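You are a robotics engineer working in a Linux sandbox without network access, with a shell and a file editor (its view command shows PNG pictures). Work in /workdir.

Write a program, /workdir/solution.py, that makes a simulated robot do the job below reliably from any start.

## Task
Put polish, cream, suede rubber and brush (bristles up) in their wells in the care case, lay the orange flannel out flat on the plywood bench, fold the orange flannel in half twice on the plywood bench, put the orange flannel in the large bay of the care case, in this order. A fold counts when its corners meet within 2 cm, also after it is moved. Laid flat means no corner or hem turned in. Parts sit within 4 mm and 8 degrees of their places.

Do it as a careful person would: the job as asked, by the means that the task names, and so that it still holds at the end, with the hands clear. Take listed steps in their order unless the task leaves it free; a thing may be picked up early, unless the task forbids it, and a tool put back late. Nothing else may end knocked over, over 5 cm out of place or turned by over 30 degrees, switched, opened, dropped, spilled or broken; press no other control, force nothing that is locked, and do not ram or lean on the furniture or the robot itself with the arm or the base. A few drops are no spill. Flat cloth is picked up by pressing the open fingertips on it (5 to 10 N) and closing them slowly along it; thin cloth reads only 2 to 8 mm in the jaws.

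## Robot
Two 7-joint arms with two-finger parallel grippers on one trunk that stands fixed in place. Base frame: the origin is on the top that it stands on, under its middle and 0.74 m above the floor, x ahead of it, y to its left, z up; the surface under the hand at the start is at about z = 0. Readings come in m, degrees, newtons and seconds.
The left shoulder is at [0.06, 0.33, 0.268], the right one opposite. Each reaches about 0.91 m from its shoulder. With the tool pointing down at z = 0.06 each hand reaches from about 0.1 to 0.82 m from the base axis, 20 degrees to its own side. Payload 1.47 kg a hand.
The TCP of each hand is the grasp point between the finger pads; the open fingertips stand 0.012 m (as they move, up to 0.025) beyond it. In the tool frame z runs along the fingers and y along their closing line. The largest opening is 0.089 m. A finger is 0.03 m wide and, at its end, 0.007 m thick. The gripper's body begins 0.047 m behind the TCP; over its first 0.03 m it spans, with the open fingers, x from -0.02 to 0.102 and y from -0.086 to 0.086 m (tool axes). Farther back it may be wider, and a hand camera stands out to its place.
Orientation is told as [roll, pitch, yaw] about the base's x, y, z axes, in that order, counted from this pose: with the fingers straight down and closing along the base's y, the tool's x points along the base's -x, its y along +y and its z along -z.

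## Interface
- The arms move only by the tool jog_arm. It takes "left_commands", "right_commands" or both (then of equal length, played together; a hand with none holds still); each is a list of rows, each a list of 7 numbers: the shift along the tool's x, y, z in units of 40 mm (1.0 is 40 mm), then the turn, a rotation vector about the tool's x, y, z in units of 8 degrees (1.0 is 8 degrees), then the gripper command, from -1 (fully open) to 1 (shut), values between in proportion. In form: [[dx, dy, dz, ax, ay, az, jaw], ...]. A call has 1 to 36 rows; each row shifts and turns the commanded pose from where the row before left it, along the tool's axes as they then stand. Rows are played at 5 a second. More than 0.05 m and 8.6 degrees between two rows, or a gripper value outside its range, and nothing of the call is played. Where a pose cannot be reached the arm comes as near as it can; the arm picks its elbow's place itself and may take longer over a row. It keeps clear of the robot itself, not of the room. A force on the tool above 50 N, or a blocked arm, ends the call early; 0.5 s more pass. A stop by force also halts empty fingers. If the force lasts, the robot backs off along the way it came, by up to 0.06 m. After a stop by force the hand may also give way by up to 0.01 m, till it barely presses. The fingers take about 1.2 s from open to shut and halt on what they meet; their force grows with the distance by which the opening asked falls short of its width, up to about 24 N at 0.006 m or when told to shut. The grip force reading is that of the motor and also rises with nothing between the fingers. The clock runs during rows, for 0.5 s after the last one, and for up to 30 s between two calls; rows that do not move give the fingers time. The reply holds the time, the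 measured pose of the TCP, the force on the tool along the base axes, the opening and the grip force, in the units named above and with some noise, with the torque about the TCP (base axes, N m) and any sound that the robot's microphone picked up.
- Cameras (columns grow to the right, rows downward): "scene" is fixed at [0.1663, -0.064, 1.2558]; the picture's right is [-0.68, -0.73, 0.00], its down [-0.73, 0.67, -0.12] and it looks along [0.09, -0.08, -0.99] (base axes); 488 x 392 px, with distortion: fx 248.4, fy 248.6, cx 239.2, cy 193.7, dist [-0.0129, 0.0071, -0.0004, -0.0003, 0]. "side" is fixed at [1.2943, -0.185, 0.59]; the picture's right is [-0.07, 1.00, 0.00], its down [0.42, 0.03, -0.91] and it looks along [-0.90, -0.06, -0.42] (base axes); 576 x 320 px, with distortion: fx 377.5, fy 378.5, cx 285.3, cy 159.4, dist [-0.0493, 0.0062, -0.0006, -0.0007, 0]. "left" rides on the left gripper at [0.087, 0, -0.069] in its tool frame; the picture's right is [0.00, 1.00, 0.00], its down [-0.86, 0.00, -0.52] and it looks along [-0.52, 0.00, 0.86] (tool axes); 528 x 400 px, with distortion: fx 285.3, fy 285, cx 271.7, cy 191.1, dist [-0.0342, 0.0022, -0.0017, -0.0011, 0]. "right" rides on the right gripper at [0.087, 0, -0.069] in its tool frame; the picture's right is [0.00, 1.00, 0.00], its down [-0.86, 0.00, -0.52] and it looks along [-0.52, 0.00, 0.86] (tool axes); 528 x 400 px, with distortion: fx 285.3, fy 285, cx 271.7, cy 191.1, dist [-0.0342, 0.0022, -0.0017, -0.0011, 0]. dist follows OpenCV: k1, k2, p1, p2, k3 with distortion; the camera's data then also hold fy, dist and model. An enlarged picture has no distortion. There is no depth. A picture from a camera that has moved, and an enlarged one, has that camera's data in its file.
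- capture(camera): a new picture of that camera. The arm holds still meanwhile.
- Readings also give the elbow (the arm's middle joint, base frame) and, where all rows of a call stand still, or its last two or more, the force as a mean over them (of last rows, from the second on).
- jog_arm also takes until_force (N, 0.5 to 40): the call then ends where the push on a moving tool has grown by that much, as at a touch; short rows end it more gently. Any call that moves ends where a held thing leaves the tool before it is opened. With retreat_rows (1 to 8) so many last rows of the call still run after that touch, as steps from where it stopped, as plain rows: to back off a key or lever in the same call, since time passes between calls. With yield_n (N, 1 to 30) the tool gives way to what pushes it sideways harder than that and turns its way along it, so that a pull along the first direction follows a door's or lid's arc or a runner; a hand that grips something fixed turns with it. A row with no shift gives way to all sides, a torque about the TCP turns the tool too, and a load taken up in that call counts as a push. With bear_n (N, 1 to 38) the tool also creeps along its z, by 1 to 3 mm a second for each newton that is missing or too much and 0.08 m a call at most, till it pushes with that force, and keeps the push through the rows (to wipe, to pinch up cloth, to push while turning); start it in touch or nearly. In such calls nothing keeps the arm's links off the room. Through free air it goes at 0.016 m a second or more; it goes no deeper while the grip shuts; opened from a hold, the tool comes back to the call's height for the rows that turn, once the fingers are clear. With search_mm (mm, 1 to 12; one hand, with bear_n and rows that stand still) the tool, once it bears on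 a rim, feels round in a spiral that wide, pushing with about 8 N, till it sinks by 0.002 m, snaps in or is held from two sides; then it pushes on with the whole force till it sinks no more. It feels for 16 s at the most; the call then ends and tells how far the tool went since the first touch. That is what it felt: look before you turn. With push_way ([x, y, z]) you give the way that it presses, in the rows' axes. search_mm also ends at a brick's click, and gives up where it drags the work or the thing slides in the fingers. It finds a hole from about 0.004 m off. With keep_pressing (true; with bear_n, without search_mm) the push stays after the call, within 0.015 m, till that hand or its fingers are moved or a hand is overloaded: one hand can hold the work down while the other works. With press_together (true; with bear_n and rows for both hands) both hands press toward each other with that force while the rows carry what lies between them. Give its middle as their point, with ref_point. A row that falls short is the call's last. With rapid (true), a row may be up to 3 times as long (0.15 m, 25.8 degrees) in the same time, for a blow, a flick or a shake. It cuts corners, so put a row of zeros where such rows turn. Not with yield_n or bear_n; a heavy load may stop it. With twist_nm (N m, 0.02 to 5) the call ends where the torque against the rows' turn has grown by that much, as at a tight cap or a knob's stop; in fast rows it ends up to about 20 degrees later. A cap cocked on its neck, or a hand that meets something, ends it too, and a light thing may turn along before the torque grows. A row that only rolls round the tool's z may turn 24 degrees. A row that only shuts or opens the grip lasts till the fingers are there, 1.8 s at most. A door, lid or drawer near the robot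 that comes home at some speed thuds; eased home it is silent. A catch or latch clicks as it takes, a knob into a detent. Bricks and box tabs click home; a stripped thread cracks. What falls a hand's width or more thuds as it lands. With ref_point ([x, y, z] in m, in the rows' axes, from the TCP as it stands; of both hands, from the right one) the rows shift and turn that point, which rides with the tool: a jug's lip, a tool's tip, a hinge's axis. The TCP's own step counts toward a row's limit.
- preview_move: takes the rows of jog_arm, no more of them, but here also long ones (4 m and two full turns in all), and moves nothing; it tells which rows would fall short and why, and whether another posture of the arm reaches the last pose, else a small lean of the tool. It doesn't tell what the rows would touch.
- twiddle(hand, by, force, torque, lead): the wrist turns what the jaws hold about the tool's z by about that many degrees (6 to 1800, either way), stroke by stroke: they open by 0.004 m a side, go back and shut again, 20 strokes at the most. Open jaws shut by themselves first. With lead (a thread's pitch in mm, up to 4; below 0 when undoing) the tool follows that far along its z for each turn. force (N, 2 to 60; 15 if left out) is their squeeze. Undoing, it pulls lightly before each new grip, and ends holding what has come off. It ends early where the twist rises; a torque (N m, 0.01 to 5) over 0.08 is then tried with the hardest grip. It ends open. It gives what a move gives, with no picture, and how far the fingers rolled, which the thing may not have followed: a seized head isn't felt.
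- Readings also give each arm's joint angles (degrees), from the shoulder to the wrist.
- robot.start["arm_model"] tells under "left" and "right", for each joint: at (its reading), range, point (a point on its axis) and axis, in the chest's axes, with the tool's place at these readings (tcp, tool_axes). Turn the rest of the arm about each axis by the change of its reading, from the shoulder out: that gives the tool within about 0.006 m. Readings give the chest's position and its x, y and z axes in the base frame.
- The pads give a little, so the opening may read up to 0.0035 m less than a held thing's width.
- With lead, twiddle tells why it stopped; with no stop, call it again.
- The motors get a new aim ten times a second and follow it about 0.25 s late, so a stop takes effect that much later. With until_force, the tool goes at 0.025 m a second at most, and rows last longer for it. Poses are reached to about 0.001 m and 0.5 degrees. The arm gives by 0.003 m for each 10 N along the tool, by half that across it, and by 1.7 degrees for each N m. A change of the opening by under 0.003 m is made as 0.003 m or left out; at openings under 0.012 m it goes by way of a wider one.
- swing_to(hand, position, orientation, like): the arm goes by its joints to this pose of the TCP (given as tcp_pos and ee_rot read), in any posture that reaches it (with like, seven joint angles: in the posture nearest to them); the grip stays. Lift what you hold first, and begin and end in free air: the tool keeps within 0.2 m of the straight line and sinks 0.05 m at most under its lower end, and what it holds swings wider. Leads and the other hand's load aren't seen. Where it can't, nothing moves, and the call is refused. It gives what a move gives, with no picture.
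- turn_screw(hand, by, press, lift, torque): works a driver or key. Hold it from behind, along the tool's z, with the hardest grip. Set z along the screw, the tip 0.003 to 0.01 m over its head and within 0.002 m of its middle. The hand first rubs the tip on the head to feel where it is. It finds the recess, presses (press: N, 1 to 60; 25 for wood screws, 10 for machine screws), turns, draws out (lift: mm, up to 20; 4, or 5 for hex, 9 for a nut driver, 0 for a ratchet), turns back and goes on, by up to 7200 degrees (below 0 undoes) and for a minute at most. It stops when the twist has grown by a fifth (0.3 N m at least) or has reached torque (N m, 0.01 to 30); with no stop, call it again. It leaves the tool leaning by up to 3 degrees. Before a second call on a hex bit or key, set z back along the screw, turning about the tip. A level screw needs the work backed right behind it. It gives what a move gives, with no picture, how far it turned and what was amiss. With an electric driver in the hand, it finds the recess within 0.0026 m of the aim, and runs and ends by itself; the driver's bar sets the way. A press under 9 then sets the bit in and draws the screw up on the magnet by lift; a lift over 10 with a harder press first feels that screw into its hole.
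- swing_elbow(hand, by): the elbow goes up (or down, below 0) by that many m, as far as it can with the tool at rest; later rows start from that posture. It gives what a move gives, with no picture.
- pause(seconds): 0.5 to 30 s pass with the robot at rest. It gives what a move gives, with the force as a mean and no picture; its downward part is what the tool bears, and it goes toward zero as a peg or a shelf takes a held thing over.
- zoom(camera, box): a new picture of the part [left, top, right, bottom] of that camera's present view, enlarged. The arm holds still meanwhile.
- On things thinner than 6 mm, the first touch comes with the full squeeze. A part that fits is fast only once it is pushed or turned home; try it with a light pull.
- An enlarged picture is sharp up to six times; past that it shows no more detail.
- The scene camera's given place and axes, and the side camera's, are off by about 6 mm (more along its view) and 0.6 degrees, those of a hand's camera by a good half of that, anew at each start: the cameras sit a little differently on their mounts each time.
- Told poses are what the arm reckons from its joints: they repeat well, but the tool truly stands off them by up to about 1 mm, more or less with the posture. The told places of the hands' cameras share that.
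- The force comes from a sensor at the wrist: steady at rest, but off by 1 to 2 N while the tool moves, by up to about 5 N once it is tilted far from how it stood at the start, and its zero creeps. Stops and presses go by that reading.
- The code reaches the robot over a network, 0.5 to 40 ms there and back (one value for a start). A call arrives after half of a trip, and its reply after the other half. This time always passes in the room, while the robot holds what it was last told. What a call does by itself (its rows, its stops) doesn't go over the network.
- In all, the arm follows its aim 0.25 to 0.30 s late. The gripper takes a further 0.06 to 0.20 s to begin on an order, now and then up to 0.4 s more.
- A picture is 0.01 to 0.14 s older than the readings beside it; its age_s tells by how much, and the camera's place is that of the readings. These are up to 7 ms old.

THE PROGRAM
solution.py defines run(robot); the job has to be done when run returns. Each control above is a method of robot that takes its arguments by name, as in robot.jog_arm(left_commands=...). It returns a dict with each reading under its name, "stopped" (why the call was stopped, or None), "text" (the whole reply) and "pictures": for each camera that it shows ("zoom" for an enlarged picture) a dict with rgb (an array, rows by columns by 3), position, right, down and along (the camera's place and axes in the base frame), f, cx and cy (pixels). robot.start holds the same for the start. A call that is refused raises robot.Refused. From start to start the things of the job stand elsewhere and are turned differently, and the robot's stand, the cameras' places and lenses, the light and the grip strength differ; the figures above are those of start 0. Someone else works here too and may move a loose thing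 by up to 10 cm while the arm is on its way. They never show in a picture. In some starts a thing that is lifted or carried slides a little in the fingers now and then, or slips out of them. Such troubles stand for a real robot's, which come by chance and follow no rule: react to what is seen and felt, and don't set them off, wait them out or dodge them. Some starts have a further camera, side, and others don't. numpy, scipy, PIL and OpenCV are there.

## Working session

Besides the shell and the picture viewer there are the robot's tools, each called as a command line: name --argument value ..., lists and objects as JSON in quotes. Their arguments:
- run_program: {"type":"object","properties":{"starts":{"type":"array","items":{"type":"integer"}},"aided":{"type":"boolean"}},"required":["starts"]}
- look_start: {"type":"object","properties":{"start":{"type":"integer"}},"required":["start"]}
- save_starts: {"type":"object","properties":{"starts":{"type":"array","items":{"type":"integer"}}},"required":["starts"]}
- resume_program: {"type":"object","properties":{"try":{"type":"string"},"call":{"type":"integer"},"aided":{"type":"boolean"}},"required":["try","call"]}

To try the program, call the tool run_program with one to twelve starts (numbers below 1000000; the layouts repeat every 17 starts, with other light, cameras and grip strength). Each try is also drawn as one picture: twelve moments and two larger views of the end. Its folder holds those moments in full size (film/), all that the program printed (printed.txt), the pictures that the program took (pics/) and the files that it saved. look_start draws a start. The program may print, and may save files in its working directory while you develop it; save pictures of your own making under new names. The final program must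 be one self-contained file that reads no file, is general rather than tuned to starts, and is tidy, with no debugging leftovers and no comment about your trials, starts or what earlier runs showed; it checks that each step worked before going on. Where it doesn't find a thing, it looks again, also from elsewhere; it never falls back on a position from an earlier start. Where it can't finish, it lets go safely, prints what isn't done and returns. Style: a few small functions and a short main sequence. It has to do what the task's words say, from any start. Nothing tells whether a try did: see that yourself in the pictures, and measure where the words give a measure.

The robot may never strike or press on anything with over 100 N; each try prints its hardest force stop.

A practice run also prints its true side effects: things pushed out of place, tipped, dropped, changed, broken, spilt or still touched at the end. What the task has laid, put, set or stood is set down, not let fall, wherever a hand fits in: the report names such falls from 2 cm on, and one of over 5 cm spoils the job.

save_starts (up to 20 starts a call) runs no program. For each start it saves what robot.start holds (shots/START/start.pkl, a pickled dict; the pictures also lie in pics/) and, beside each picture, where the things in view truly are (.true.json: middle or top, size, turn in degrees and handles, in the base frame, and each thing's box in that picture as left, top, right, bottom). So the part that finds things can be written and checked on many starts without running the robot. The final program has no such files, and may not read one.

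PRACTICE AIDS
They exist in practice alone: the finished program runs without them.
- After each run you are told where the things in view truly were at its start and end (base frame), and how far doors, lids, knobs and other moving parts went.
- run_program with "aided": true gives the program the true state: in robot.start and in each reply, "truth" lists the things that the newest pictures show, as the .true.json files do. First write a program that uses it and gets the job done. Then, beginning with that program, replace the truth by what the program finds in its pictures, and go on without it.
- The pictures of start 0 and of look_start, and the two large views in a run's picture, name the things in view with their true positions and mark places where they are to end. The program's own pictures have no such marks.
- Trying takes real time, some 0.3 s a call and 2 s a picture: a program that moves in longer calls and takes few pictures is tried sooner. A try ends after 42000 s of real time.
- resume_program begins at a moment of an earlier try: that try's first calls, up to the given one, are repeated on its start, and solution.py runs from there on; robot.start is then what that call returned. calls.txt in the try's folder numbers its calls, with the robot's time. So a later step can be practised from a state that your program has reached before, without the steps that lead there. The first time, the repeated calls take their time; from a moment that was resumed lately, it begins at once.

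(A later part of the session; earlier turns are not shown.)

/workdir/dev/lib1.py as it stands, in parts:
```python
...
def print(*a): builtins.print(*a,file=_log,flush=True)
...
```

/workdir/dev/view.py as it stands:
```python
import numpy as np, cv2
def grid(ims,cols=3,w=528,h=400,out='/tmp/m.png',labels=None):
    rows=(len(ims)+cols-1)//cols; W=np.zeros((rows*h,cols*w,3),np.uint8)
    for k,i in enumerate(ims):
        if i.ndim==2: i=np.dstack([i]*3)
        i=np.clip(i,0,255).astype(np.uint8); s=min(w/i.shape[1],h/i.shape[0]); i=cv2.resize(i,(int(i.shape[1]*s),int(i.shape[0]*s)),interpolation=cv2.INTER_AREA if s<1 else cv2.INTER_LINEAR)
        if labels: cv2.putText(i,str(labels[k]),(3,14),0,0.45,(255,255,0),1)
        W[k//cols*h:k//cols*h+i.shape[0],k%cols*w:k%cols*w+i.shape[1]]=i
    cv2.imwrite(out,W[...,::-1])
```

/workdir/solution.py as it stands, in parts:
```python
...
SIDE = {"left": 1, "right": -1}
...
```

run_program --starts '[0,1,2,4,6,7,8,11,12,13,15,16]' --aided true

```text
start 0: the program ran to its end; ended at 69 s after 36 calls; force stops 0; side effects: none; picture: runs/010_start0/film.png
truly, at the start (base frame, m): red polish tin middle [0.272, -0.315, 0.025], turned 90.0 degrees; blue cream jar middle [0.285, 0.074, 0.02], turned -176.0 degrees; shoe brush middle [0.247, -0.17, 0.028], turned 169.0 degrees; grey suede rubber middle [0.292, -0.058, 0.024], turned -130.0 degrees; orange flannel middle [0.347, 0.228, 0.019], its own corners [[0.432, 0.246, 0.001], [0.34, 0.307, 0.001], [0.243, 0.209, 0.011], [0.421, 0.149, 0.005]], 28% lying open; plywood bench top [0.202, -0.21, 0.0], turned 90.0 degrees; large bay of the care case top [0.442, -0.233, 0.017], turned 90.0 degrees; wooden care case middle [0.442, -0.16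, 0.027], turned 90.0 degrees; care kit board middle [0.387, -0.16, 0.006], turned 90.0 degrees
truly, at the end (base frame, m): red polish tin middle [0.272, -0.315, 0.025], turned 90.0 degrees; blue cream jar middle [0.285, 0.074, 0.02], turned -176.0 degrees; shoe brush middle [0.247, -0.17, 0.028], turned 169.0 degrees; grey suede rubber middle [0.292, -0.058, 0.024], turned -130.0 degrees; orange flannel middle [0.347, 0.228, 0.019], its own corners [[0.432, 0.246, 0.001], [0.34, 0.307, 0.001], [0.243, 0.209, 0.011], [0.421, 0.149, 0.005]], 28% lying open; plywood bench top [0.202, -0.21, 0.0], turned 90.0 degrees; large bay of the care case top [0.442, -0.233, 0.017], turned 90.0 degrees; care kit board middle [0.387, -0.16, 0.006], turned 90.0 degrees; wooden care case middle [0.442, -0.16, 0.027], turned 90.0 degrees
truly, parts that move: far heel margin turns from 0 (shut) to 80 (open) degrees: 74.5 at the start, 74.5 to 74.5 on the way, 74.5 at the end; near waist margin turns from 0 (shut) to 80 (open) degrees: 75.9 at the start, 75.9 to 75.9 on the way, 75.9 at the end; far waist margin turns from 0 (shut) to 80 (open) degrees: 74.1 at the start, 74.1 to 74.1 on the way, 74.1 at the end; near ball margin turns from 0 (shut) to 80 (open) degrees: 77.9 at the start, 77.9 to 77.9 on the way, 77.9 at the end; far ball margin turns from 0 (shut) to 80 (open) degrees: 76.6 at the start, 76.6 to 76.6 on the way, 76.6 at the end

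start 1: the program ran to its end; ended at 81 s after 44 calls; force stops 0; side effects: none; picture: runs/010_start1/film.png
truly, at the start (base frame, m): red polish tin middle [0.222, -0.365, 0.025], turned 90.0 degrees; blue cream jar middle [0.134, -0.107, 0.021], turned 119.0 degrees; shoe brush middle [0.153, -0.213, 0.026], turned 161.0 degrees; grey suede rubber middle [0.153, 0.005, 0.012], turned 36.0 degrees; orange flannel middle [0.257, 0.154, 0.018], its own corners [[0.348, 0.184, 0.013], [0.241, 0.222, 0.001], [0.165, 0.089, 0.001], [0.339, 0.09, 0.002]], 26% lying open; plywood bench top [0.152, -0.26, 0.0], turned 90.0 degrees; large bay of the care case top [0.392, -0.282, 0.017], turned 90.0 degrees; wooden care case middle [0.392, -0.21, 0.027], turned 90.0 degrees; care kit board middle [0.337, -0.21, 0.006], turned 90.0 degrees
truly, at the end (base frame, m): red polish tin middle [0.222, -0.365, 0.025], turned 90.0 degrees; blue cream jar middle [0.134, -0.107, 0.021], turned 119.0 degrees; shoe brush middle [0.153, -0.213, 0.026], turned 161.0 degrees; grey suede rubber middle [0.153, 0.005, 0.012], turned 36.0 degrees; orange flannel middle [0.257, 0.154, 0.018], its own corners [[0.348, 0.184, 0.013], [0.241, 0.222, 0.001], [0.165, 0.089, 0.001], [0.339, 0.09, 0.002]], 26% lying open; plywood bench top [0.152, -0.26, 0.0], turned 90.0 degrees; large bay of the care case top [0.392, -0.282, 0.017], turned 90.0 degrees; care kit board middle [0.337, -0.21, 0.006], turned 90.0 degrees; wooden care case middle [0.392, -0.21, 0.027], turned 90.0 degrees; folded navy t-shirt middle [0.081, -0.117, -0.204], turned 91.0 degrees; folded navy t-shirt middle [0.075, -0.121, -0.224], turned 89.0 degrees; clean shirts board middle [0.087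, -0.119, -0.239], turned 90.0 degrees
truly, parts that move: near heel margin turns from 0 (shut) to 80 (open) degrees: 77.1 at the start, 77.1 to 77.1 on the way, 77.1 at the end; near waist margin turns from 0 (shut) to 80 (open) degrees: 75.9 at the start, 75.9 to 75.9 on the way, 75.9 at the end; far heel margin turns from 0 (shut) to 80 (open) degrees: 74.5 at the start, 74.5 to 74.5 on the way, 74.5 at the end; near ball margin turns from 0 (shut) to 80 (open) degrees: 77.9 at the start, 77.9 to 77.9 on the way, 77.9 at the end; far waist margin turns from 0 (shut) to 80 (open) degrees: 74.1 at the start, 74.1 to 74.1 on the way, 74.1 at the end; far ball margin turns from 0 (shut) to 80 (open) degrees: 76.6 at the start, 76.6 to 76.6 on the way, 76.6 at the end

start 2: the program ran to its end; ended at 65 s after 35 calls; force stops 0; side effects: none; picture: runs/010_start2/film.png
truly, at the start (base frame, m): red polish tin middle [0.222, -0.315, 0.025], turned 90.0 degrees; blue cream jar middle [0.214, 0.078, 0.021], turned -174.0 degrees; shoe brush middle [0.222, -0.195, 0.028], turned 90.0 degrees; grey suede rubber middle [0.129, -0.071, 0.012], turned 142.0 degrees; orange flannel middle [0.283, 0.155, 0.016], its own corners [[0.351, 0.185, 0.001], [0.253, 0.227, 0.002], [0.185, 0.129, 0.01], [0.363, 0.089, 0.006]], 30% lying open; plywood bench top [0.152, -0.21, 0.0], turned 90.0 degrees; large bay of the care case top [0.392, -0.233, 0.017], turned 90.0 degrees; wooden care case middle [0.392, -0.16, 0.027], turned 90.0 degrees; care kit board middle [0.337, -0.16, 0.006], turned 90.0 degrees
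truly, at the end (base frame, m): red polish tin middle [0.222, -0.315, 0.025], turned 90.0 degrees; blue cream jar middle [0.214, 0.078, 0.021], turned -174.0 degrees; shoe brush middle [0.222, -0.195, 0.028], turned 90.0 degrees; grey suede rubber middle [0.129, -0.071, 0.012], turned 142.0 degrees; orange flannel middle [0.283, 0.155, 0.016], its own corners [[0.351, 0.185, 0.001], [0.253, 0.227, 0.002], [0.185, 0.129, 0.01], [0.363, 0.089, 0.006]], 30% lying open; plywood bench top [0.152, -0.21, 0.0], turned 90.0 degrees; large bay of the care case top [0.392, -0.233, 0.017], turned 90.0 degrees; care kit board middle [0.337, -0.16, 0.006], turned 90.0 degrees; wooden care case middle [0.392, -0.16, 0.027], turned 90.0 degrees; clean shirts board middle [0.087, -0.069, -0.239], turned 90.0 degrees

start 4: the program ran to its end; ended at 80 s after 45 calls; force stops 0; side effects: pressed on wallx- with the arm or base; picture: runs/010_start4/film.png
truly, at the start (base frame, m): red polish tin middle [0.222, -0.315, 0.025], turned 90.0 degrees; blue cream jar middle [0.148, 0.053, 0.021], turned -117.0 degrees; shoe brush middle [0.222, -0.195, 0.028], turned 90.0 degrees; grey suede rubber middle [0.155, -0.044, 0.021], turned 163.0 degrees; orange flannel middle [0.32, 0.152, 0.016], its own corners [[0.392, 0.196, 0.001], [0.285, 0.228, 0.002], [0.223, 0.127, 0.023], [0.443, 0.113, 0.003]], 33% lying open; plywood bench top [0.152, -0.21, 0.0], turned 90.0 degrees; large bay of the care case top [0.392, -0.232, 0.017], turned 90.0 degrees; wooden care case middle [0.392, -0.16, 0.027], turned 90.0 degrees; care kit board middle [0.337, -0.16, 0.006], turned 90.0 degrees
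truly, at the end (base frame, m): red polish tin middle [0.222, -0.315, 0.025], turned 90.0 degrees; blue cream jar middle [0.148, 0.053, 0.021], turned -117.0 degrees; shoe brush middle [0.222, -0.195, 0.028], turned 90.0 degrees; grey suede rubber middle [0.155, -0.044, 0.021], turned 163.0 degrees; orange flannel middle [0.32, 0.152, 0.016], its own corners [[0.392, 0.196, 0.001], [0.285, 0.228, 0.002], [0.223, 0.127, 0.023], [0.443, 0.113, 0.003]], 33% lying open; plywood bench top [0.152, -0.21, 0.0], turned 90.0 degrees; large bay of the care case top [0.392, -0.232, 0.017], turned 90.0 degrees; care kit board middle [0.337, -0.16, 0.006], turned 90.0 degrees; wooden care case middle [0.392, -0.16, 0.027], turned 90.0 degrees
truly, parts that move: near heel margin turns from 0 (shut) to 80 (open) degrees: 77.1 at the start, 77.1 to 77.1 on the way, 77.1 at the end; near waist margin turns from 0 (shut) to 80 (open) degrees: 75.9 at the start, 75.9 to 75.9 on the way, 75.9 at the end; far heel margin turns from 0 (shut) to 80 (open) degrees: 74.5 at the start, 74.5 to 74.5 on the way, 74.5 at the end; near ball margin turns from 0 (shut) to 80 (open) degrees: 77.9 at the start, 77.9 to 77.9 on the way, 77.9 at the end; far waist margin turns from 0 (shut) to 80 (open) degrees: 74.1 at the start, 74.1 to 74.1 on the way, 74.1 at the end; far ball margin turns from 0 (shut) to 80 (open) degrees: 76.6 at the start, 76.6 to 76.6 on the way, 76.6 at the end

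start 6: the program ran to its end; ended at 68 s after 34 calls; force stops 0; side effects: none; picture: runs/010_start6/film.png
truly, at the start (base frame, m): red polish tin middle [0.222, -0.315, 0.025], turned 90.0 degrees; blue cream jar middle [0.138, 0.018, 0.021], turned 156.0 degrees; shoe brush middle [0.222, -0.195, 0.028], turned 90.0 degrees; grey suede rubber middle [0.138, -0.055, 0.016], turned -90.0 degrees; orange flannel middle [0.274, 0.186, 0.016], its own corners [[0.365, 0.192, 0.001], [0.273, 0.252, 0.002], [0.18, 0.205, 0.01], [0.352, 0.089, 0.003]], 30% lying open; plywood bench top [0.152, -0.21, 0.0], turned 90.0 degrees; large bay of the care case top [0.392, -0.232, 0.017], turned 90.0 degrees; wooden care case middle [0.392, -0.16, 0.027], turned 90.0 degrees; care kit board middle [0.337, -0.16, 0.006], turned 90.0 degrees
truly, at the end (base frame, m): red polish tin middle [0.222, -0.315, 0.025], turned 90.0 degrees; blue cream jar middle [0.138, 0.018, 0.021], turned 156.0 degrees; shoe brush middle [0.222, -0.195, 0.028], turned 90.0 degrees; grey suede rubber middle [0.138, -0.055, 0.016], turned -90.0 degrees; orange flannel middle [0.274, 0.186, 0.016], its own corners [[0.365, 0.192, 0.001], [0.273, 0.252, 0.002], [0.18, 0.205, 0.01], [0.352, 0.089, 0.003]], 30% lying open; plywood bench top [0.152, -0.21, 0.0], turned 90.0 degrees; large bay of the care case top [0.392, -0.232, 0.017], turned 90.0 degrees; care kit board middle [0.337, -0.16, 0.006], turned 90.0 degrees; wooden care case middle [0.392, -0.16, 0.027], turned 90.0 degrees

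start 7: the program ran to its end; ended at 71 s after 33 calls; force stops 0; side effects: none; picture: runs/010_start7/film.png
truly, at the start (base frame, m): red polish tin middle [0.272, -0.365, 0.025], turned 90.0 degrees; blue cream jar middle [0.171, -0.126, 0.02], turned -86.0 degrees; shoe brush middle [0.272, -0.245, 0.028], turned 90.0 degrees; grey suede rubber middle [0.237, 0.026, 0.012], turned 2.0 degrees; orange flannel middle [0.413, 0.148, 0.016], its own corners [[0.505, 0.155, 0.012], [0.412, 0.21, 0.001], [0.284, 0.132, 0.005], [0.447, 0.062, 0.001]], 31% lying open; plywood bench top [0.202, -0.26, 0.0], turned 90.0 degrees; large bay of the care case top [0.442, -0.282, 0.017], turned 90.0 degrees; wooden care case middle [0.442, -0.21, 0.027], turned 90.0 degrees; care kit board middle [0.387, -0.21, 0.006], turned 90.0 degrees
truly, at the end (base frame, m): red polish tin middle [0.272, -0.365, 0.025], turned 90.0 degrees; blue cream jar middle [0.171, -0.126, 0.02], turned -86.0 degrees; shoe brush middle [0.272, -0.245, 0.028], turned 90.0 degrees; grey suede rubber middle [0.237, 0.026, 0.012], turned 2.0 degrees; orange flannel middle [0.413, 0.148, 0.016], its own corners [[0.505, 0.155, 0.012], [0.412, 0.21, 0.001], [0.284, 0.132, 0.005], [0.447, 0.062, 0.001]], 31% lying open; plywood bench top [0.202, -0.26, 0.0], turned 90.0 degrees; large bay of the care case top [0.442, -0.282, 0.017], turned 90.0 degrees; care kit board middle [0.387, -0.21, 0.006], turned 90.0 degrees; wooden care case middle [0.442, -0.21, 0.027], turned 90.0 degrees

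start 8: the program ran to its end; ended at 78 s after 42 calls; force stops 0; side effects: none; picture: runs/010_start8/film.png
truly, at the start (base frame, m): red polish tin middle [0.222, -0.315, 0.025], turned 90.0 degrees; blue cream jar middle [0.194, -0.041, 0.033], turned 144.0 degrees; shoe brush middle [0.222, -0.195, 0.028], turned 90.0 degrees; grey suede rubber middle [0.158, -0.124, 0.021], turned -170.0 degrees; orange flannel middle [0.305, 0.166, 0.017], its own corners [[0.391, 0.169, 0.007], [0.304, 0.236, 0.002], [0.202, 0.164, 0.006], [0.347, 0.075, 0.005]], 29% lying open; plywood bench top [0.152, -0.21, 0.0], turned 90.0 degrees; large bay of the care case top [0.392, -0.232, 0.017], turned 90.0 degrees; wooden care case middle [0.392, -0.16, 0.027], turned 90.0 degrees; care kit board middle [0.337, -0.16, 0.006], turned 90.0 degrees
truly, at the end (base frame, m): red polish tin middle [0.222, -0.315, 0.025], turned 90.0 degrees; blue cream jar middle [0.194, -0.041, 0.033], turned 144.0 degrees; shoe brush middle [0.222, -0.195, 0.028], turned 90.0 degrees; grey suede rubber middle [0.158, -0.124, 0.021], turned -170.0 degrees; orange flannel middle [0.305, 0.166, 0.017], its own corners [[0.391, 0.169, 0.007], [0.304, 0.236, 0.002], [0.202, 0.164, 0.006], [0.347, 0.075, 0.005]], 29% lying open; plywood bench top [0.152, -0.21, 0.0], turned 90.0 degrees; large bay of the care case top [0.392, -0.232, 0.017], turned 90.0 degrees; care kit board middle [0.337, -0.16, 0.006], turned 90.0 degrees; wooden care case middle [0.392, -0.16, 0.027], turned 90.0 degrees
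truly, parts that move: near heel margin turns from 0 (shut) to 80 (open) degrees: 77.1 at the start, 77.1 to 77.1 on the way, 77.1 at the end; near waist margin turns from 0 (shut) to 80 (open) degrees: 75.9 at the start, 75.9 to 75.9 on the way, 75.9 at the end; far heel margin turns from 0 (shut) to 80 (open) degrees: 74.5 at the start, 74.5 to 74.5 on the way, 74.5 at the end

start 11: the program ran to its end; ended at 74 s after 38 calls; force stops 0; side effects: pressed on wallx- with the arm or base; picture: runs/010_start11/film.png
truly, at the start (base frame, m): red polish tin middle [0.222, -0.315, 0.025], turned 90.0 degrees; blue cream jar middle [0.13, -0.108, 0.021], turned -84.0 degrees; shoe brush middle [0.222, -0.195, 0.028], turned 90.0 degrees; grey suede rubber middle [0.125, -0.019, 0.012], turned 5.0 degrees; orange flannel middle [0.381, 0.199, 0.017], its own corners [[0.472, 0.214, 0.001], [0.364, 0.272, 0.002], [0.271, 0.184, 0.001], [0.473, 0.125, 0.003]], 32% lying open; plywood bench top [0.152, -0.21, 0.0], turned 90.0 degrees; large bay of the care case top [0.392, -0.232, 0.017], turned 90.0 degrees; wooden care case middle [0.392, -0.16, 0.027], turned 90.0 degrees; care kit board middle [0.337, -0.16, 0.006], turned 90.0 degrees
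truly, at the end (base frame, m): red polish tin middle [0.222, -0.315, 0.025], turned 90.0 degrees; blue cream jar middle [0.13, -0.108, 0.021], turned -84.0 degrees; shoe brush middle [0.222, -0.195, 0.028], turned 90.0 degrees; grey suede rubber middle [0.125, -0.019, 0.012], turned 5.0 degrees; orange flannel middle [0.381, 0.199, 0.017], its own corners [[0.472, 0.214, 0.001], [0.364, 0.272, 0.002], [0.271, 0.184, 0.001], [0.473, 0.125, 0.003]], 32% lying open; plywood bench top [0.152, -0.21, 0.0], turned 90.0 degrees; large bay of the care case top [0.392, -0.232, 0.017], turned 90.0 degrees; care kit board middle [0.337, -0.16, 0.006], turned 90.0 degrees; wooden care case middle [0.392, -0.16, 0.027], turned 90.0 degrees

start 12: the program ran to its end; ended at 79 s after 41 calls; force stops 0; side effects: none; picture: runs/010_start12/film.png
truly, at the start (base frame, m): red polish tin middle [0.222, -0.315, 0.025], turned 90.0 degrees; blue cream jar middle [0.147, -0.031, 0.026], turned 64.0 degrees; shoe brush middle [0.199, -0.164, 0.028], turned 166.0 degrees; grey suede rubber middle [0.141, 0.04, 0.012], turned 168.0 degrees; orange flannel middle [0.282, 0.147, 0.019], its own corners [[0.37, 0.157, 0.001], [0.267, 0.213, 0.002], [0.181, 0.149, 0.003], [0.359, 0.062, 0.004]], 29% lying open; plywood bench top [0.152, -0.21, 0.0], turned 90.0 degrees; large bay of the care case top [0.392, -0.232, 0.017], turned 90.0 degrees; wooden care case middle [0.392, -0.16, 0.027], turned 90.0 degrees; care kit board middle [0.337, -0.16, 0.006], turned 90.0 degrees
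truly, at the end (base frame, m): red polish tin middle [0.222, -0.315, 0.025], turned 90.0 degrees; blue cream jar middle [0.147, -0.031, 0.026], turned 64.0 degrees; shoe brush middle [0.199, -0.164, 0.028], turned 166.0 degrees; grey suede rubber middle [0.141, 0.04, 0.012], turned 168.0 degrees; orange flannel middle [0.282, 0.147, 0.019], its own corners [[0.37, 0.157, 0.001], [0.267, 0.213, 0.002], [0.181, 0.149, 0.003], [0.359, 0.062, 0.004]], 29% lying open; plywood bench top [0.152, -0.21, 0.0], turned 90.0 degrees; large bay of the care case top [0.392, -0.232, 0.017], turned 90.0 degrees; care kit board middle [0.337, -0.16, 0.006], turned 90.0 degrees; wooden care case middle [0.392, -0.16, 0.027], turned 90.0 degrees; folded navy t-shirt middle [0.081, -0.067, -0.204], turned 91.0 degrees; folded navy t-shirt middle [0.075, -0.071, -0.224], turned 89.0 degrees; clean shirts board middle [0.087, -0.069, -0.239], turned 90.0 degrees
truly, parts that move: near heel margin turns from 0 (shut) to 80 (open) degrees: 77.1 at the start, 77.1 to 77.1 on the way, 77.1 at the end; near waist margin turns from 0 (shut) to 80 (open) degrees: 75.9 at the start, 75.9 to 75.9 on the way, 75.9 at the end; far heel margin turns from 0 (shut) to 80 (open) degrees: 74.5 at the start, 74.5 to 74.5 on the way, 74.5 at the end; near ball margin turns from 0 (shut) to 80 (open) degrees: 77.9 at the start, 77.9 to 77.9 on the way, 77.9 at the end; far waist margin turns from 0 (shut) to 80 (open) degrees: 74.1 at the start, 74.1 to 74.1 on the way, 74.1 at the end; far ball margin turns from 0 (shut) to 80 (open) degrees: 76.6 at the start, 76.6 to 76.6 on the way, 76.6 at the end

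start 13: the program ran to its end; ended at 82 s after 44 calls; force stops 0; side effects: none; picture: runs/010_start13/film.png
truly, at the start (base frame, m): red polish tin middle [0.222, -0.315, 0.025], turned 90.0 degrees; blue cream jar middle [0.169, 0.05, 0.021], turned 166.0 degrees; shoe brush middle [0.152, -0.149, 0.026], turned 6.0 degrees; grey suede rubber middle [0.183, -0.081, 0.024], turned -15.0 degrees; orange flannel middle [0.259, 0.144, 0.019], its own corners [[0.339, 0.167, 0.001], [0.255, 0.222, 0.002], [0.184, 0.15, 0.048], [0.342, 0.073, 0.005]], 24% lying open; plywood bench top [0.152, -0.21, 0.0], turned 90.0 degrees; large bay of the care case top [0.392, -0.232, 0.017], turned 90.0 degrees; wooden care case middle [0.392, -0.16, 0.027], turned 90.0 degrees; care kit board middle [0.337, -0.16, 0.006], turned 90.0 degrees
truly, at the end (base frame, m): red polish tin middle [0.222, -0.315, 0.025], turned 90.0 degrees; blue cream jar middle [0.169, 0.05, 0.021], turned 166.0 degrees; shoe brush middle [0.152, -0.149, 0.026], turned 6.0 degrees; grey suede rubber middle [0.183, -0.081, 0.024], turned -15.0 degrees; orange flannel middle [0.259, 0.144, 0.019], its own corners [[0.339, 0.167, 0.001], [0.255, 0.222, 0.002], [0.184, 0.15, 0.048], [0.342, 0.073, 0.005]], 24% lying open; plywood bench top [0.152, -0.21, 0.0], turned 90.0 degrees; large bay of the care case top [0.392, -0.232, 0.017], turned 90.0 degrees; care kit board middle [0.337, -0.16, 0.006], turned 90.0 degrees; wooden care case middle [0.392, -0.16, 0.027], turned 90.0 degrees; near heel margin middle [0.166, 0.673, 0.186], turned to 77.1 degrees (shut 0.0, open 80.0); near waist margin middle [0.17, 0.726, 0.186], turned to 75.9 degrees (shut 0.0, open 80.0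); far heel margin middle [0.108, 0.673, 0.186], turned to 74.5 degrees (shut 0.0, open 80.0); near ball margin middle [0.176, 0.779, 0.187], turned to 77.9 degrees (shut 0.0, open 80.0); far waist margin middle [0.104, 0.726, 0.186], turned to 74.1 degrees (shut 0.0, open 80.0); folded navy t-shirt middle [0.081, -0.067, -0.204], turned 91.0 degrees; folded navy t-shirt middle [0.075, -0.071, -0.224], turned 89.0 degrees
truly, parts that move: near heel margin turns from 0 (shut) to 80 (open) degrees: 77.1 at the start, 77.1 to 77.1 on the way, 77.1 at the end; near waist margin turns from 0 (shut) to 80 (open) degrees: 75.9 at the start, 75.9 to 75.9 on the way, 75.9 at the end; far heel margin turns from 0 (shut) to 80 (open) degrees: 74.5 at the start, 74.5 to 74.5 on the way, 74.5 at the end; near ball margin turns from 0 (shut) to 80 (open) degrees: 77.9 at the start, 77.9 to 77.9 on the way, 77.9 at the end; far waist margin turns from 0 (shut) to 80 (open) degrees: 74.1 at the start, 74.1 to 74.1 on the way, 74.1 at the end; far ball margin turns from 0 (shut) to 80 (open) degrees: 76.6 at the start, 76.6 to 76.6 on the way, 76.6 at the end

start 15: the program ran to its end; ended at 69 s after 38 calls; force stops 0; side effects: pressed on wallx- with the arm or base; picture: runs/010_start15/film.png
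truly, at the start (base frame, m): red polish tin middle [0.222, -0.315, 0.025], turned 90.0 degrees; blue cream jar middle [0.176, 0.072, 0.021], turned 153.0 degrees; shoe brush middle [0.222, -0.195, 0.028], turned 90.0 degrees; grey suede rubber middle [0.158, -0.056, 0.021], turned -136.0 degrees; orange flannel middle [0.287, 0.219, 0.02], its own corners [[0.368, 0.234, 0.005], [0.283, 0.296, 0.002], [0.268, 0.214, 0.044], [0.347, 0.147, 0.004]], 22% lying open; plywood bench top [0.152, -0.21, 0.0], turned 90.0 degrees; large bay of the care case top [0.392, -0.232, 0.017], turned 90.0 degrees; wooden care case middle [0.392, -0.16, 0.027], turned 90.0 degrees; care kit board middle [0.337, -0.16, 0.006], turned 90.0 degrees
truly, at the end (base frame, m): red polish tin middle [0.222, -0.315, 0.025], turned 90.0 degrees; blue cream jar middle [0.176, 0.072, 0.021], turned 153.0 degrees; shoe brush middle [0.222, -0.195, 0.028], turned 90.0 degrees; grey suede rubber middle [0.158, -0.056, 0.021], turned -136.0 degrees; orange flannel middle [0.287, 0.219, 0.02], its own corners [[0.368, 0.234, 0.005], [0.283, 0.296, 0.002], [0.268, 0.214, 0.044], [0.347, 0.147, 0.004]], 22% lying open; plywood bench top [0.152, -0.21, 0.0], turned 90.0 degrees; large bay of the care case top [0.392, -0.232, 0.017], turned 90.0 degrees; care kit board middle [0.337, -0.16, 0.006], turned 90.0 degrees; wooden care case middle [0.392, -0.16, 0.027], turned 90.0 degrees

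start 16: the program ran to its end; ended at 68 s after 36 calls; force stops 0; side effects: none; picture: runs/010_start16/film.png
truly, at the start (base frame, m): red polish tin middle [0.272, -0.315, 0.025], turned 90.0 degrees; blue cream jar middle [0.192, -0.046, 0.021], turned 63.0 degrees; shoe brush middle [0.214, -0.169, 0.028], turned 13.0 degrees; grey suede rubber middle [0.33, 0.073, 0.012], turned 91.0 degrees; orange flannel middle [0.306, 0.239, 0.021], its own corners [[0.382, 0.26, 0.001], [0.273, 0.29, 0.002], [0.244, 0.266, 0.025], [0.394, 0.145, 0.003]], 23% lying open; plywood bench top [0.202, -0.21, 0.0], turned 90.0 degrees; large bay of the care case top [0.442, -0.232, 0.017], turned 90.0 degrees; wooden care case middle [0.442, -0.16, 0.027], turned 90.0 degrees; care kit board middle [0.387, -0.16, 0.006], turned 90.0 degrees
truly, at the end (base frame, m): red polish tin middle [0.272, -0.315, 0.025], turned 90.0 degrees; blue cream jar middle [0.192, -0.046, 0.021], turned 63.0 degrees; shoe brush middle [0.214, -0.169, 0.028], turned 13.0 degrees; grey suede rubber middle [0.33, 0.073, 0.012], turned 91.0 degrees; orange flannel middle [0.306, 0.239, 0.021], its own corners [[0.382, 0.26, 0.001], [0.273, 0.29, 0.002], [0.244, 0.266, 0.025], [0.394, 0.145, 0.003]], 23% lying open; plywood bench top [0.202, -0.21, 0.0], turned 90.0 degrees; large bay of the care case top [0.442, -0.232, 0.017], turned 90.0 degrees; care kit board middle [0.387, -0.16, 0.006], turned 90.0 degrees; wooden care case middle [0.442, -0.16, 0.027], turned 90.0 degrees
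```

```bash
cd /workdir; for s in 4 11 15; do echo == $s; cut -c1-250 runs/010_start$s/log.txt | tail -n +7; done; head -c 1500 runs/010_start4/calls.txt
```

```text
== 4
right True 0.06800474459580312 38.7
right True 0.07462307458696714 42.6
  SHORT t 49.4 left [  0.2803  -0.2661   0.1217  40.     -19.2836  22.9813   0.0887] [ 0.0041 -0.0007  0.0005  0.4    -0.0952 -0.2113  0.    ] [37.6, 38.5, 29.9, 91.8, 15.1, 48.4, -88.3] [0.0, 0.2, -0.2] 
red polish tin left [  0.2794  -0.2658   0.122   39.9    -19.1793  22.9382   0.0887] 0.06427010488505265 50.1
red polish tin left [ 0.2224 -0.3153  0.1634 40.1     2.8986 -3.4421  0.0887] 0.005733348899757823 52.4
  SHORT t 55.2 left [  0.1861   0.1189   0.1177  60.     -25.9808  15.       0.0887] [  0.0319  -0.3875   0.0414 -17.7087  25.914  -16.4126   0.    ] [63.5, 33.1, 16.1, 84.1, -11.2, 63.9, -55.7] [0.1, 0.3, -0.1] 
  SHORT t 57.5 left [  0.1861   0.1189   0.1177  60.     -25.9808  15.       0.0887] [  0.0318  -0.3875   0.0414 -17.7087  25.914  -16.4126   0.    ] [63.5, 33.1, 16.1, 84.1, -11.2, 63.9, -55.7] [0.3, 0.1, -0.1] 
blue cream jar left [ 0.2179 -0.2686  0.1591 42.2913 -0.0667 -1.4126  0.0887] 0.006682465367148421 57.5
  SHORT t 60.1 left [ 0.1477  0.0525  0.1598 60.      4.3301 -2.5     0.0887] [  0.0703  -0.3211  -0.0007 -17.7087  -4.3969   1.0874   0.    ] [63.5, 33.1, 16.1, 84.1, -11.2, 63.9, -55.7] [0.4, 0.2, -0.2] 
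  SHORT t 62.4 left [ 0.1477  0.0525  0.1598 60.      4.3301 -2.5     0.0887] [  0.0703  -0.3211  -0.0007 -17.7087  -4.3969   1.0874   0.    ] [63.5, 33.1, 16.1, 84.1, -11.2, 63.9, -55.7] [0.2, 0.2, -0.2] 
blue cream jar left [ 0.218  -0.2686  0.1591 42.2913 -0.0667 -1.4126  0.0887] 0.0067801248351499754 62.4
  SHORT t 65.0 left [  0.1931   0.0219   0.1177  60.     -25.9808  15.       0.0887] [  0.0248  -0.2905   0.0414 -17.7087  25.914  -16.4126   0.    ] [63.5, 33.1, 16.1, 84.1, -11.2, 63.9, -55.7] [0.4, 0.1, 0.0] 
  SHORT t 67.3 left [  0.1931   0.0219   0.1177  60.     -25.9808  15.       0.0887] [  0.0249  -0.2904   0.0414 -17.7087  25.914  -16.4126   0.    ] [63.5, 33.0, 16.1, 84.1, -11.2, 63.9, -55.7] [0.0, 0.2, -0.3] 
grey suede rubber left [ 0.218  -0.2685  0.1591 42.2913 -0.0667 -1.4126  0.0887] 0.006780468343455831 67.3
grey suede rubber left [ 0.1547 -0.0445  0.1593 59.8909  4.3983 -2.7811  0.0887] 0.02565044462454151 74.4
shoe brush left [  0.2589  -0.1295   0.1251  60.0193 -25.9367  15.2768   0.0887] 0.05583034183999568 77.6
shoe brush left [ 0.2208 -0.1954  0.1667 59.8     4.4078 -2.5654  0.0887] 0.039572112808322846 79.8
== 11
right True 0.07462307458696714 42.8
red polish tin left [  0.2805  -0.2665   0.1223  39.7068 -19.3813  22.771    0.0887] 0.06397202030049552 50.3
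red polish tin left [ 0.2216 -0.3155  0.1634 40.0126  3.3154 -3.4839  0.0887] 0.004726479151625468 52.5
blue cream jar right [  0.2021  -0.134    0.1176 -19.9466  10.0296  28.1683   0.0887] 0.022981903759979785 58.8
blue cream jar right [  0.1292  -0.1085   0.1604 -19.8918  -1.4115  -4.4875   0.0887] 0.016788376259777603 61.0
grey suede rubber right [  0.1635  -0.0851   0.109  -59.8733  25.8155  15.0857   0.0887] 0.020854608216025305 63.6
grey suede rubber right [  0.1244  -0.0179   0.1508 -59.9874  -4.0067  -2.6601   0.0887] 0.010582860906663862 65.8
shoe brush left [  0.26    -0.1295   0.1249  59.7734 -25.7027  15.0804   0.0887] 0.05572101272911819 72.2
shoe brush left [ 0.2221 -0.1951  0.1666 60.5914  4.1706 -2.5799  0.0887] 0.04166870369350112 74.4
== 15
right True 0.07462307458696714 43.9
red polish tin left [  0.2806  -0.266    0.1212  39.9    -19.1152  22.8615   0.0887] 0.06430258379069857 51.2
red polish tin left [ 0.2216 -0.3156  0.1646 40.0959  2.9508 -3.6596  0.0887] 0.004490155122036543 53.4
blue cream jar left [  0.2342   0.1208   0.1178  39.7928 -18.9218  23.2833   0.0887] 0.033463526536987954 57.6
blue cream jar left [ 0.1753  0.0714  0.1602 40.0869  2.9908 -4.0181  0.0887] 0.03262525768054729 59.8
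grey suede rubber left [  0.1969   0.0101   0.117   60.166  -25.7988  15.3182   0.0887] 0.05501670914446699 62.0
grey suede rubber left [ 0.1568 -0.056   0.1601 59.7869  4.1702 -2.7747  0.0887] 0.02723413970498302 64.2
shoe brush left [  0.2611  -0.1294   0.1245  60.1729 -26.2412  15.1493   0.0887] 0.05544353207581608 66.6
shoe brush left [ 0.221  -0.1957  0.1667 60.2089  4.5251 -2.3608  0.0887] 0.04020216305472282 68.8
1 5.8 s jog_arm
2 11.3 s jog_arm
3 11.4 s capture
4 16.8 s jog_arm
5 16.8 s zoom
6 20.6 s jog_arm
7 20.6 s zoom
8 24.4 s jog_arm
9 24.4 s zoom
10 29.5 s jog_arm
11 29.5 s capture
12 34.9 s jog_arm
13 34.9 s zoom
14 38.7 s jog_arm
15 38.8 s zoom
16 42.6 s jog_arm
17 42.7 s zoom
18 47.8 s jog_arm
19 49.4 s pause
20 50.1 s jog_arm
21 50.2 s zoom
22 52.4 s jog_arm
23 52.4 s zoom
24 53.7 s jog_arm
25 55.2 s pause
26 56.0 s jog_arm
27 57.5 s pause
28 57.5 s zoom
29 58.6 s jog_arm
30 60.1 s pause
31 60.9 s jog_arm
32 62.4 s pause
33 62.4 s zoom
34 63.5 s jog_arm
35 65.0 s pause
36 65.8 s jog_arm
37 67.3 s pause
38 67.3 s zoom
39 74.4 s jog_arm
40 74.4 s zoom
41 76.8 s jog_arm
42 77.6 s jog_arm
43 77.6 s zoom
44 79.8 s jog_arm
45 79.8 s zoom
```

```bash
cd /workdir; cat > /tmp/a.py <<'E'
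import pickle,sys; sys.path.insert(0,'/workdir/dev')
from view import grid
ims=[]
for s in (0,2,6,8,12,13):
    D,T=pickle.load(open(f'runs/010_start{s}/survey.pkl','rb'))
    ims+=[d[2]['rgb'] for d in D[8:]]
grid(ims,8,230,174)
E
python3 /tmp/a.py
```

```text
(no output)
```

View /tmp/m.png

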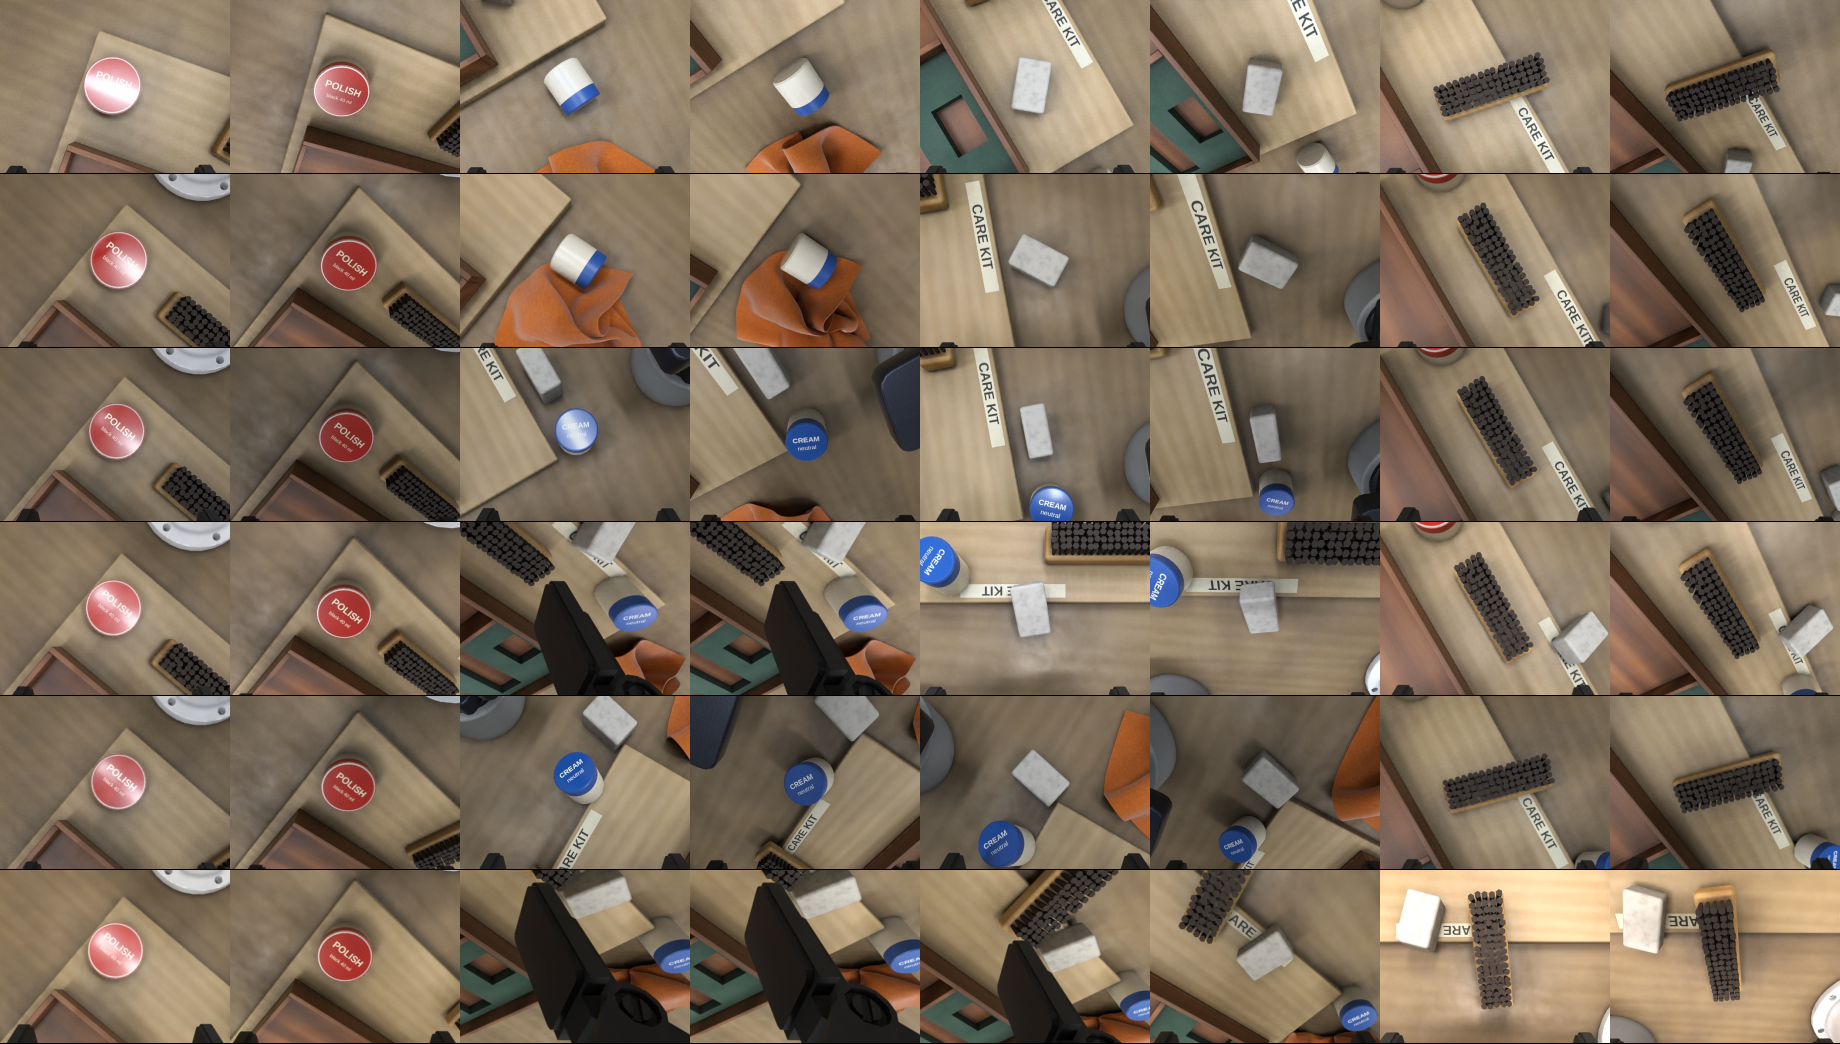

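```bash
cd /workdir; cat > /tmp/a.py <<'E'
import os; os.chdir('/tmp')
exec(open('/workdir/solution.py').read())
for s in range(17):
    S=pickle.load(open(f'/workdir/shots/{s}/start.pkl','rb'))
    print(s,*[(h[0],np.round(S[h+'_tcp_pos'],2).tolist(),np.round(S[h+'_elbow'],2).tolist(),round(S[h+'_joint angles'][2]),round(S[h+'_joint angles'][6])) for h in SIDE])
print(S['arm_model']['left'])
E
python3 /tmp/a.py; cat dev/kin.py
```

```text
0 ('l', [0.51, 0.03, 0.32], [0.17, 0.29, 0.54], 27, -143) ('r', [0.35, -0.31, 0.36], [0.01, -0.53, 0.48], -36, -142)
1 ('l', [0.39, -0.06, 0.34], [0.12, 0.26, 0.55], 4, -129) ('r', [0.42, -0.48, 0.26], [0.06, -0.25, 0.56], 39, 144)
2 ('l', [0.46, 0.02, 0.31], [0.13, 0.28, 0.55], 10, -142) ('r', [0.35, -0.44, 0.35], [-0.01, -0.22, 0.54], 20, 147)
3 ('l', [0.46, 0.03, 0.32], [0.12, 0.29, 0.56], 9, -143) ('r', [0.35, -0.4, 0.35], [-0.01, -0.2, 0.52], 26, 147)
4 ('l', [0.54, 0.04, 0.28], [0.2, 0.29, 0.53], 34, -142) ('r', [0.41, -0.49, 0.31], [0.06, -0.25, 0.55], 36, 143)
5 ('l', [0.46, -0.03, 0.27], [0.14, 0.26, 0.54], 3, -138) ('r', [0.41, -0.48, 0.28], [0.06, -0.25, 0.55], 37, 144)
6 ('l', [0.55, 0.03, 0.27], [0.21, 0.28, 0.52], 28, -142) ('r', [0.39, -0.48, 0.28], [0.04, -0.24, 0.55], 30, 144)
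7 ('l', [0.39, -0.05, 0.3], [0.11, 0.28, 0.56], 5, -131) ('r', [0.4, -0.5, 0.28], [0.06, -0.24, 0.55], 37, 140)
8 ('l', [0.46, -0.03, 0.28], [0.15, 0.26, 0.54], 7, -137) ('r', [0.21, -0.7, 0.29], [0.07, -0.3, 0.56], 12, 108)
9 ('l', [0.46, 0.03, 0.23], [0.13, 0.29, 0.56], 11, -143) ('r', [0.42, -0.39, 0.29], [0.03, -0.21, 0.54], 39, 152)
10 ('l', [0.46, -0.0, 0.29], [0.14, 0.28, 0.55], 16, -138) ('r', [0.38, -0.5, 0.28], [0.04, -0.25, 0.55], 26, 142)
11 ('l', [0.46, 0.01, 0.33], [0.13, 0.28, 0.55], 12, -141) ('r', [0.4, -0.42, 0.27], [0.03, -0.21, 0.54], 38, 147)
12 ('l', [0.46, 0.01, 0.32], [0.13, 0.28, 0.55], 11, -141) ('r', [0.4, -0.5, 0.3], [0.06, -0.25, 0.55], 36, 141)
13 ('l', [0.39, 0.03, 0.3], [0.07, 0.31, 0.56], 9, -139) ('r', [0.43, -0.48, 0.31], [0.07, -0.24, 0.55], 42, 143)
14 ('l', [0.46, 0.02, 0.35], [0.13, 0.28, 0.55], 14, -141) ('r', [0.24, -0.69, 0.27], [0.08, -0.29, 0.56], 23, 110)
15 ('l', [0.39, 0.03, 0.33], [0.07, 0.31, 0.56], 10, -139) ('r', [0.37, -0.39, 0.3], [-0.02, -0.2, 0.53], 29, 151)
16 ('l', [0.46, 0.03, 0.25], [0.13, 0.29, 0.56], 14, -142) ('r', [0.33, -0.32, 0.35], [-0.01, -0.54, 0.47], -34, -143)
{'at': [23.17, 5.6, 14.38, 106.57, -1.47, 68.02, -142.05], 'range': [[-175.0, 175.0], [-116.0, 118.0], [-175.0, 175.0], [-3.0, 181.0], [-175.0, 175.0], [-95.0, 178.0], [-175.0, 175.0]], 'point': [[0.06, 0.33, 0.0], [0.06, 0.33, 0.0], [0.0863, 0.3187, 0.2916], [0.1277, 0.2869, 0.2867], [0.4019, 0.0749, 0.2303], [0.4019, 0.0749, 0.2303], [0.4617, 0.028, 0.1333]], 'axis': [[0.0, 0.0, -1.0], [0.3935, 0.9193, 0.0], [-0.0897, 0.0384, -0.9952], [0.6083, 0.7933, -0.0242], [-0.7303, 0.5714, 0.3744], [0.6161, 0.7877, -0.0004], [0.0003, 0.0003, 1.0]], 'slides': [False, False, False, False, False, False, False], 'tcp': [0.4617, 0.028, -0.0165], 'tool_axes':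 [[-1.0, 0.0015, 0.0003], [0.0015, 1.0, -0.0003], [-0.0003, -0.0003, -1.0]]}
import numpy as np, pickle
from scipy.spatial.transform import Rotation as Rot
M=pickle.load(open('/workdir/shots/0/start.pkl','rb'))['arm_model']
def fk(h,q):
    m=M[h]; R=np.eye(3); t=np.zeros(3); pts=[]; ax=[]
    for p,a,q0,qi in zip(m['point'],m['axis'],m['at'],q):
        p=np.array(p); a=np.array(a)/np.linalg.norm(a); pts.append(R@p+t+[0,0,.268]); ax.append(R@a)
        r=Rot.from_rotvec(a*(qi-q0),degrees=True).as_matrix(); t=t+R@(p-r@p); R=R@r
    return R@np.array(m['tcp'])+t+[0,0,.268], R@np.array(m['tool_axes']).T, np.array(pts), np.array(ax)
```

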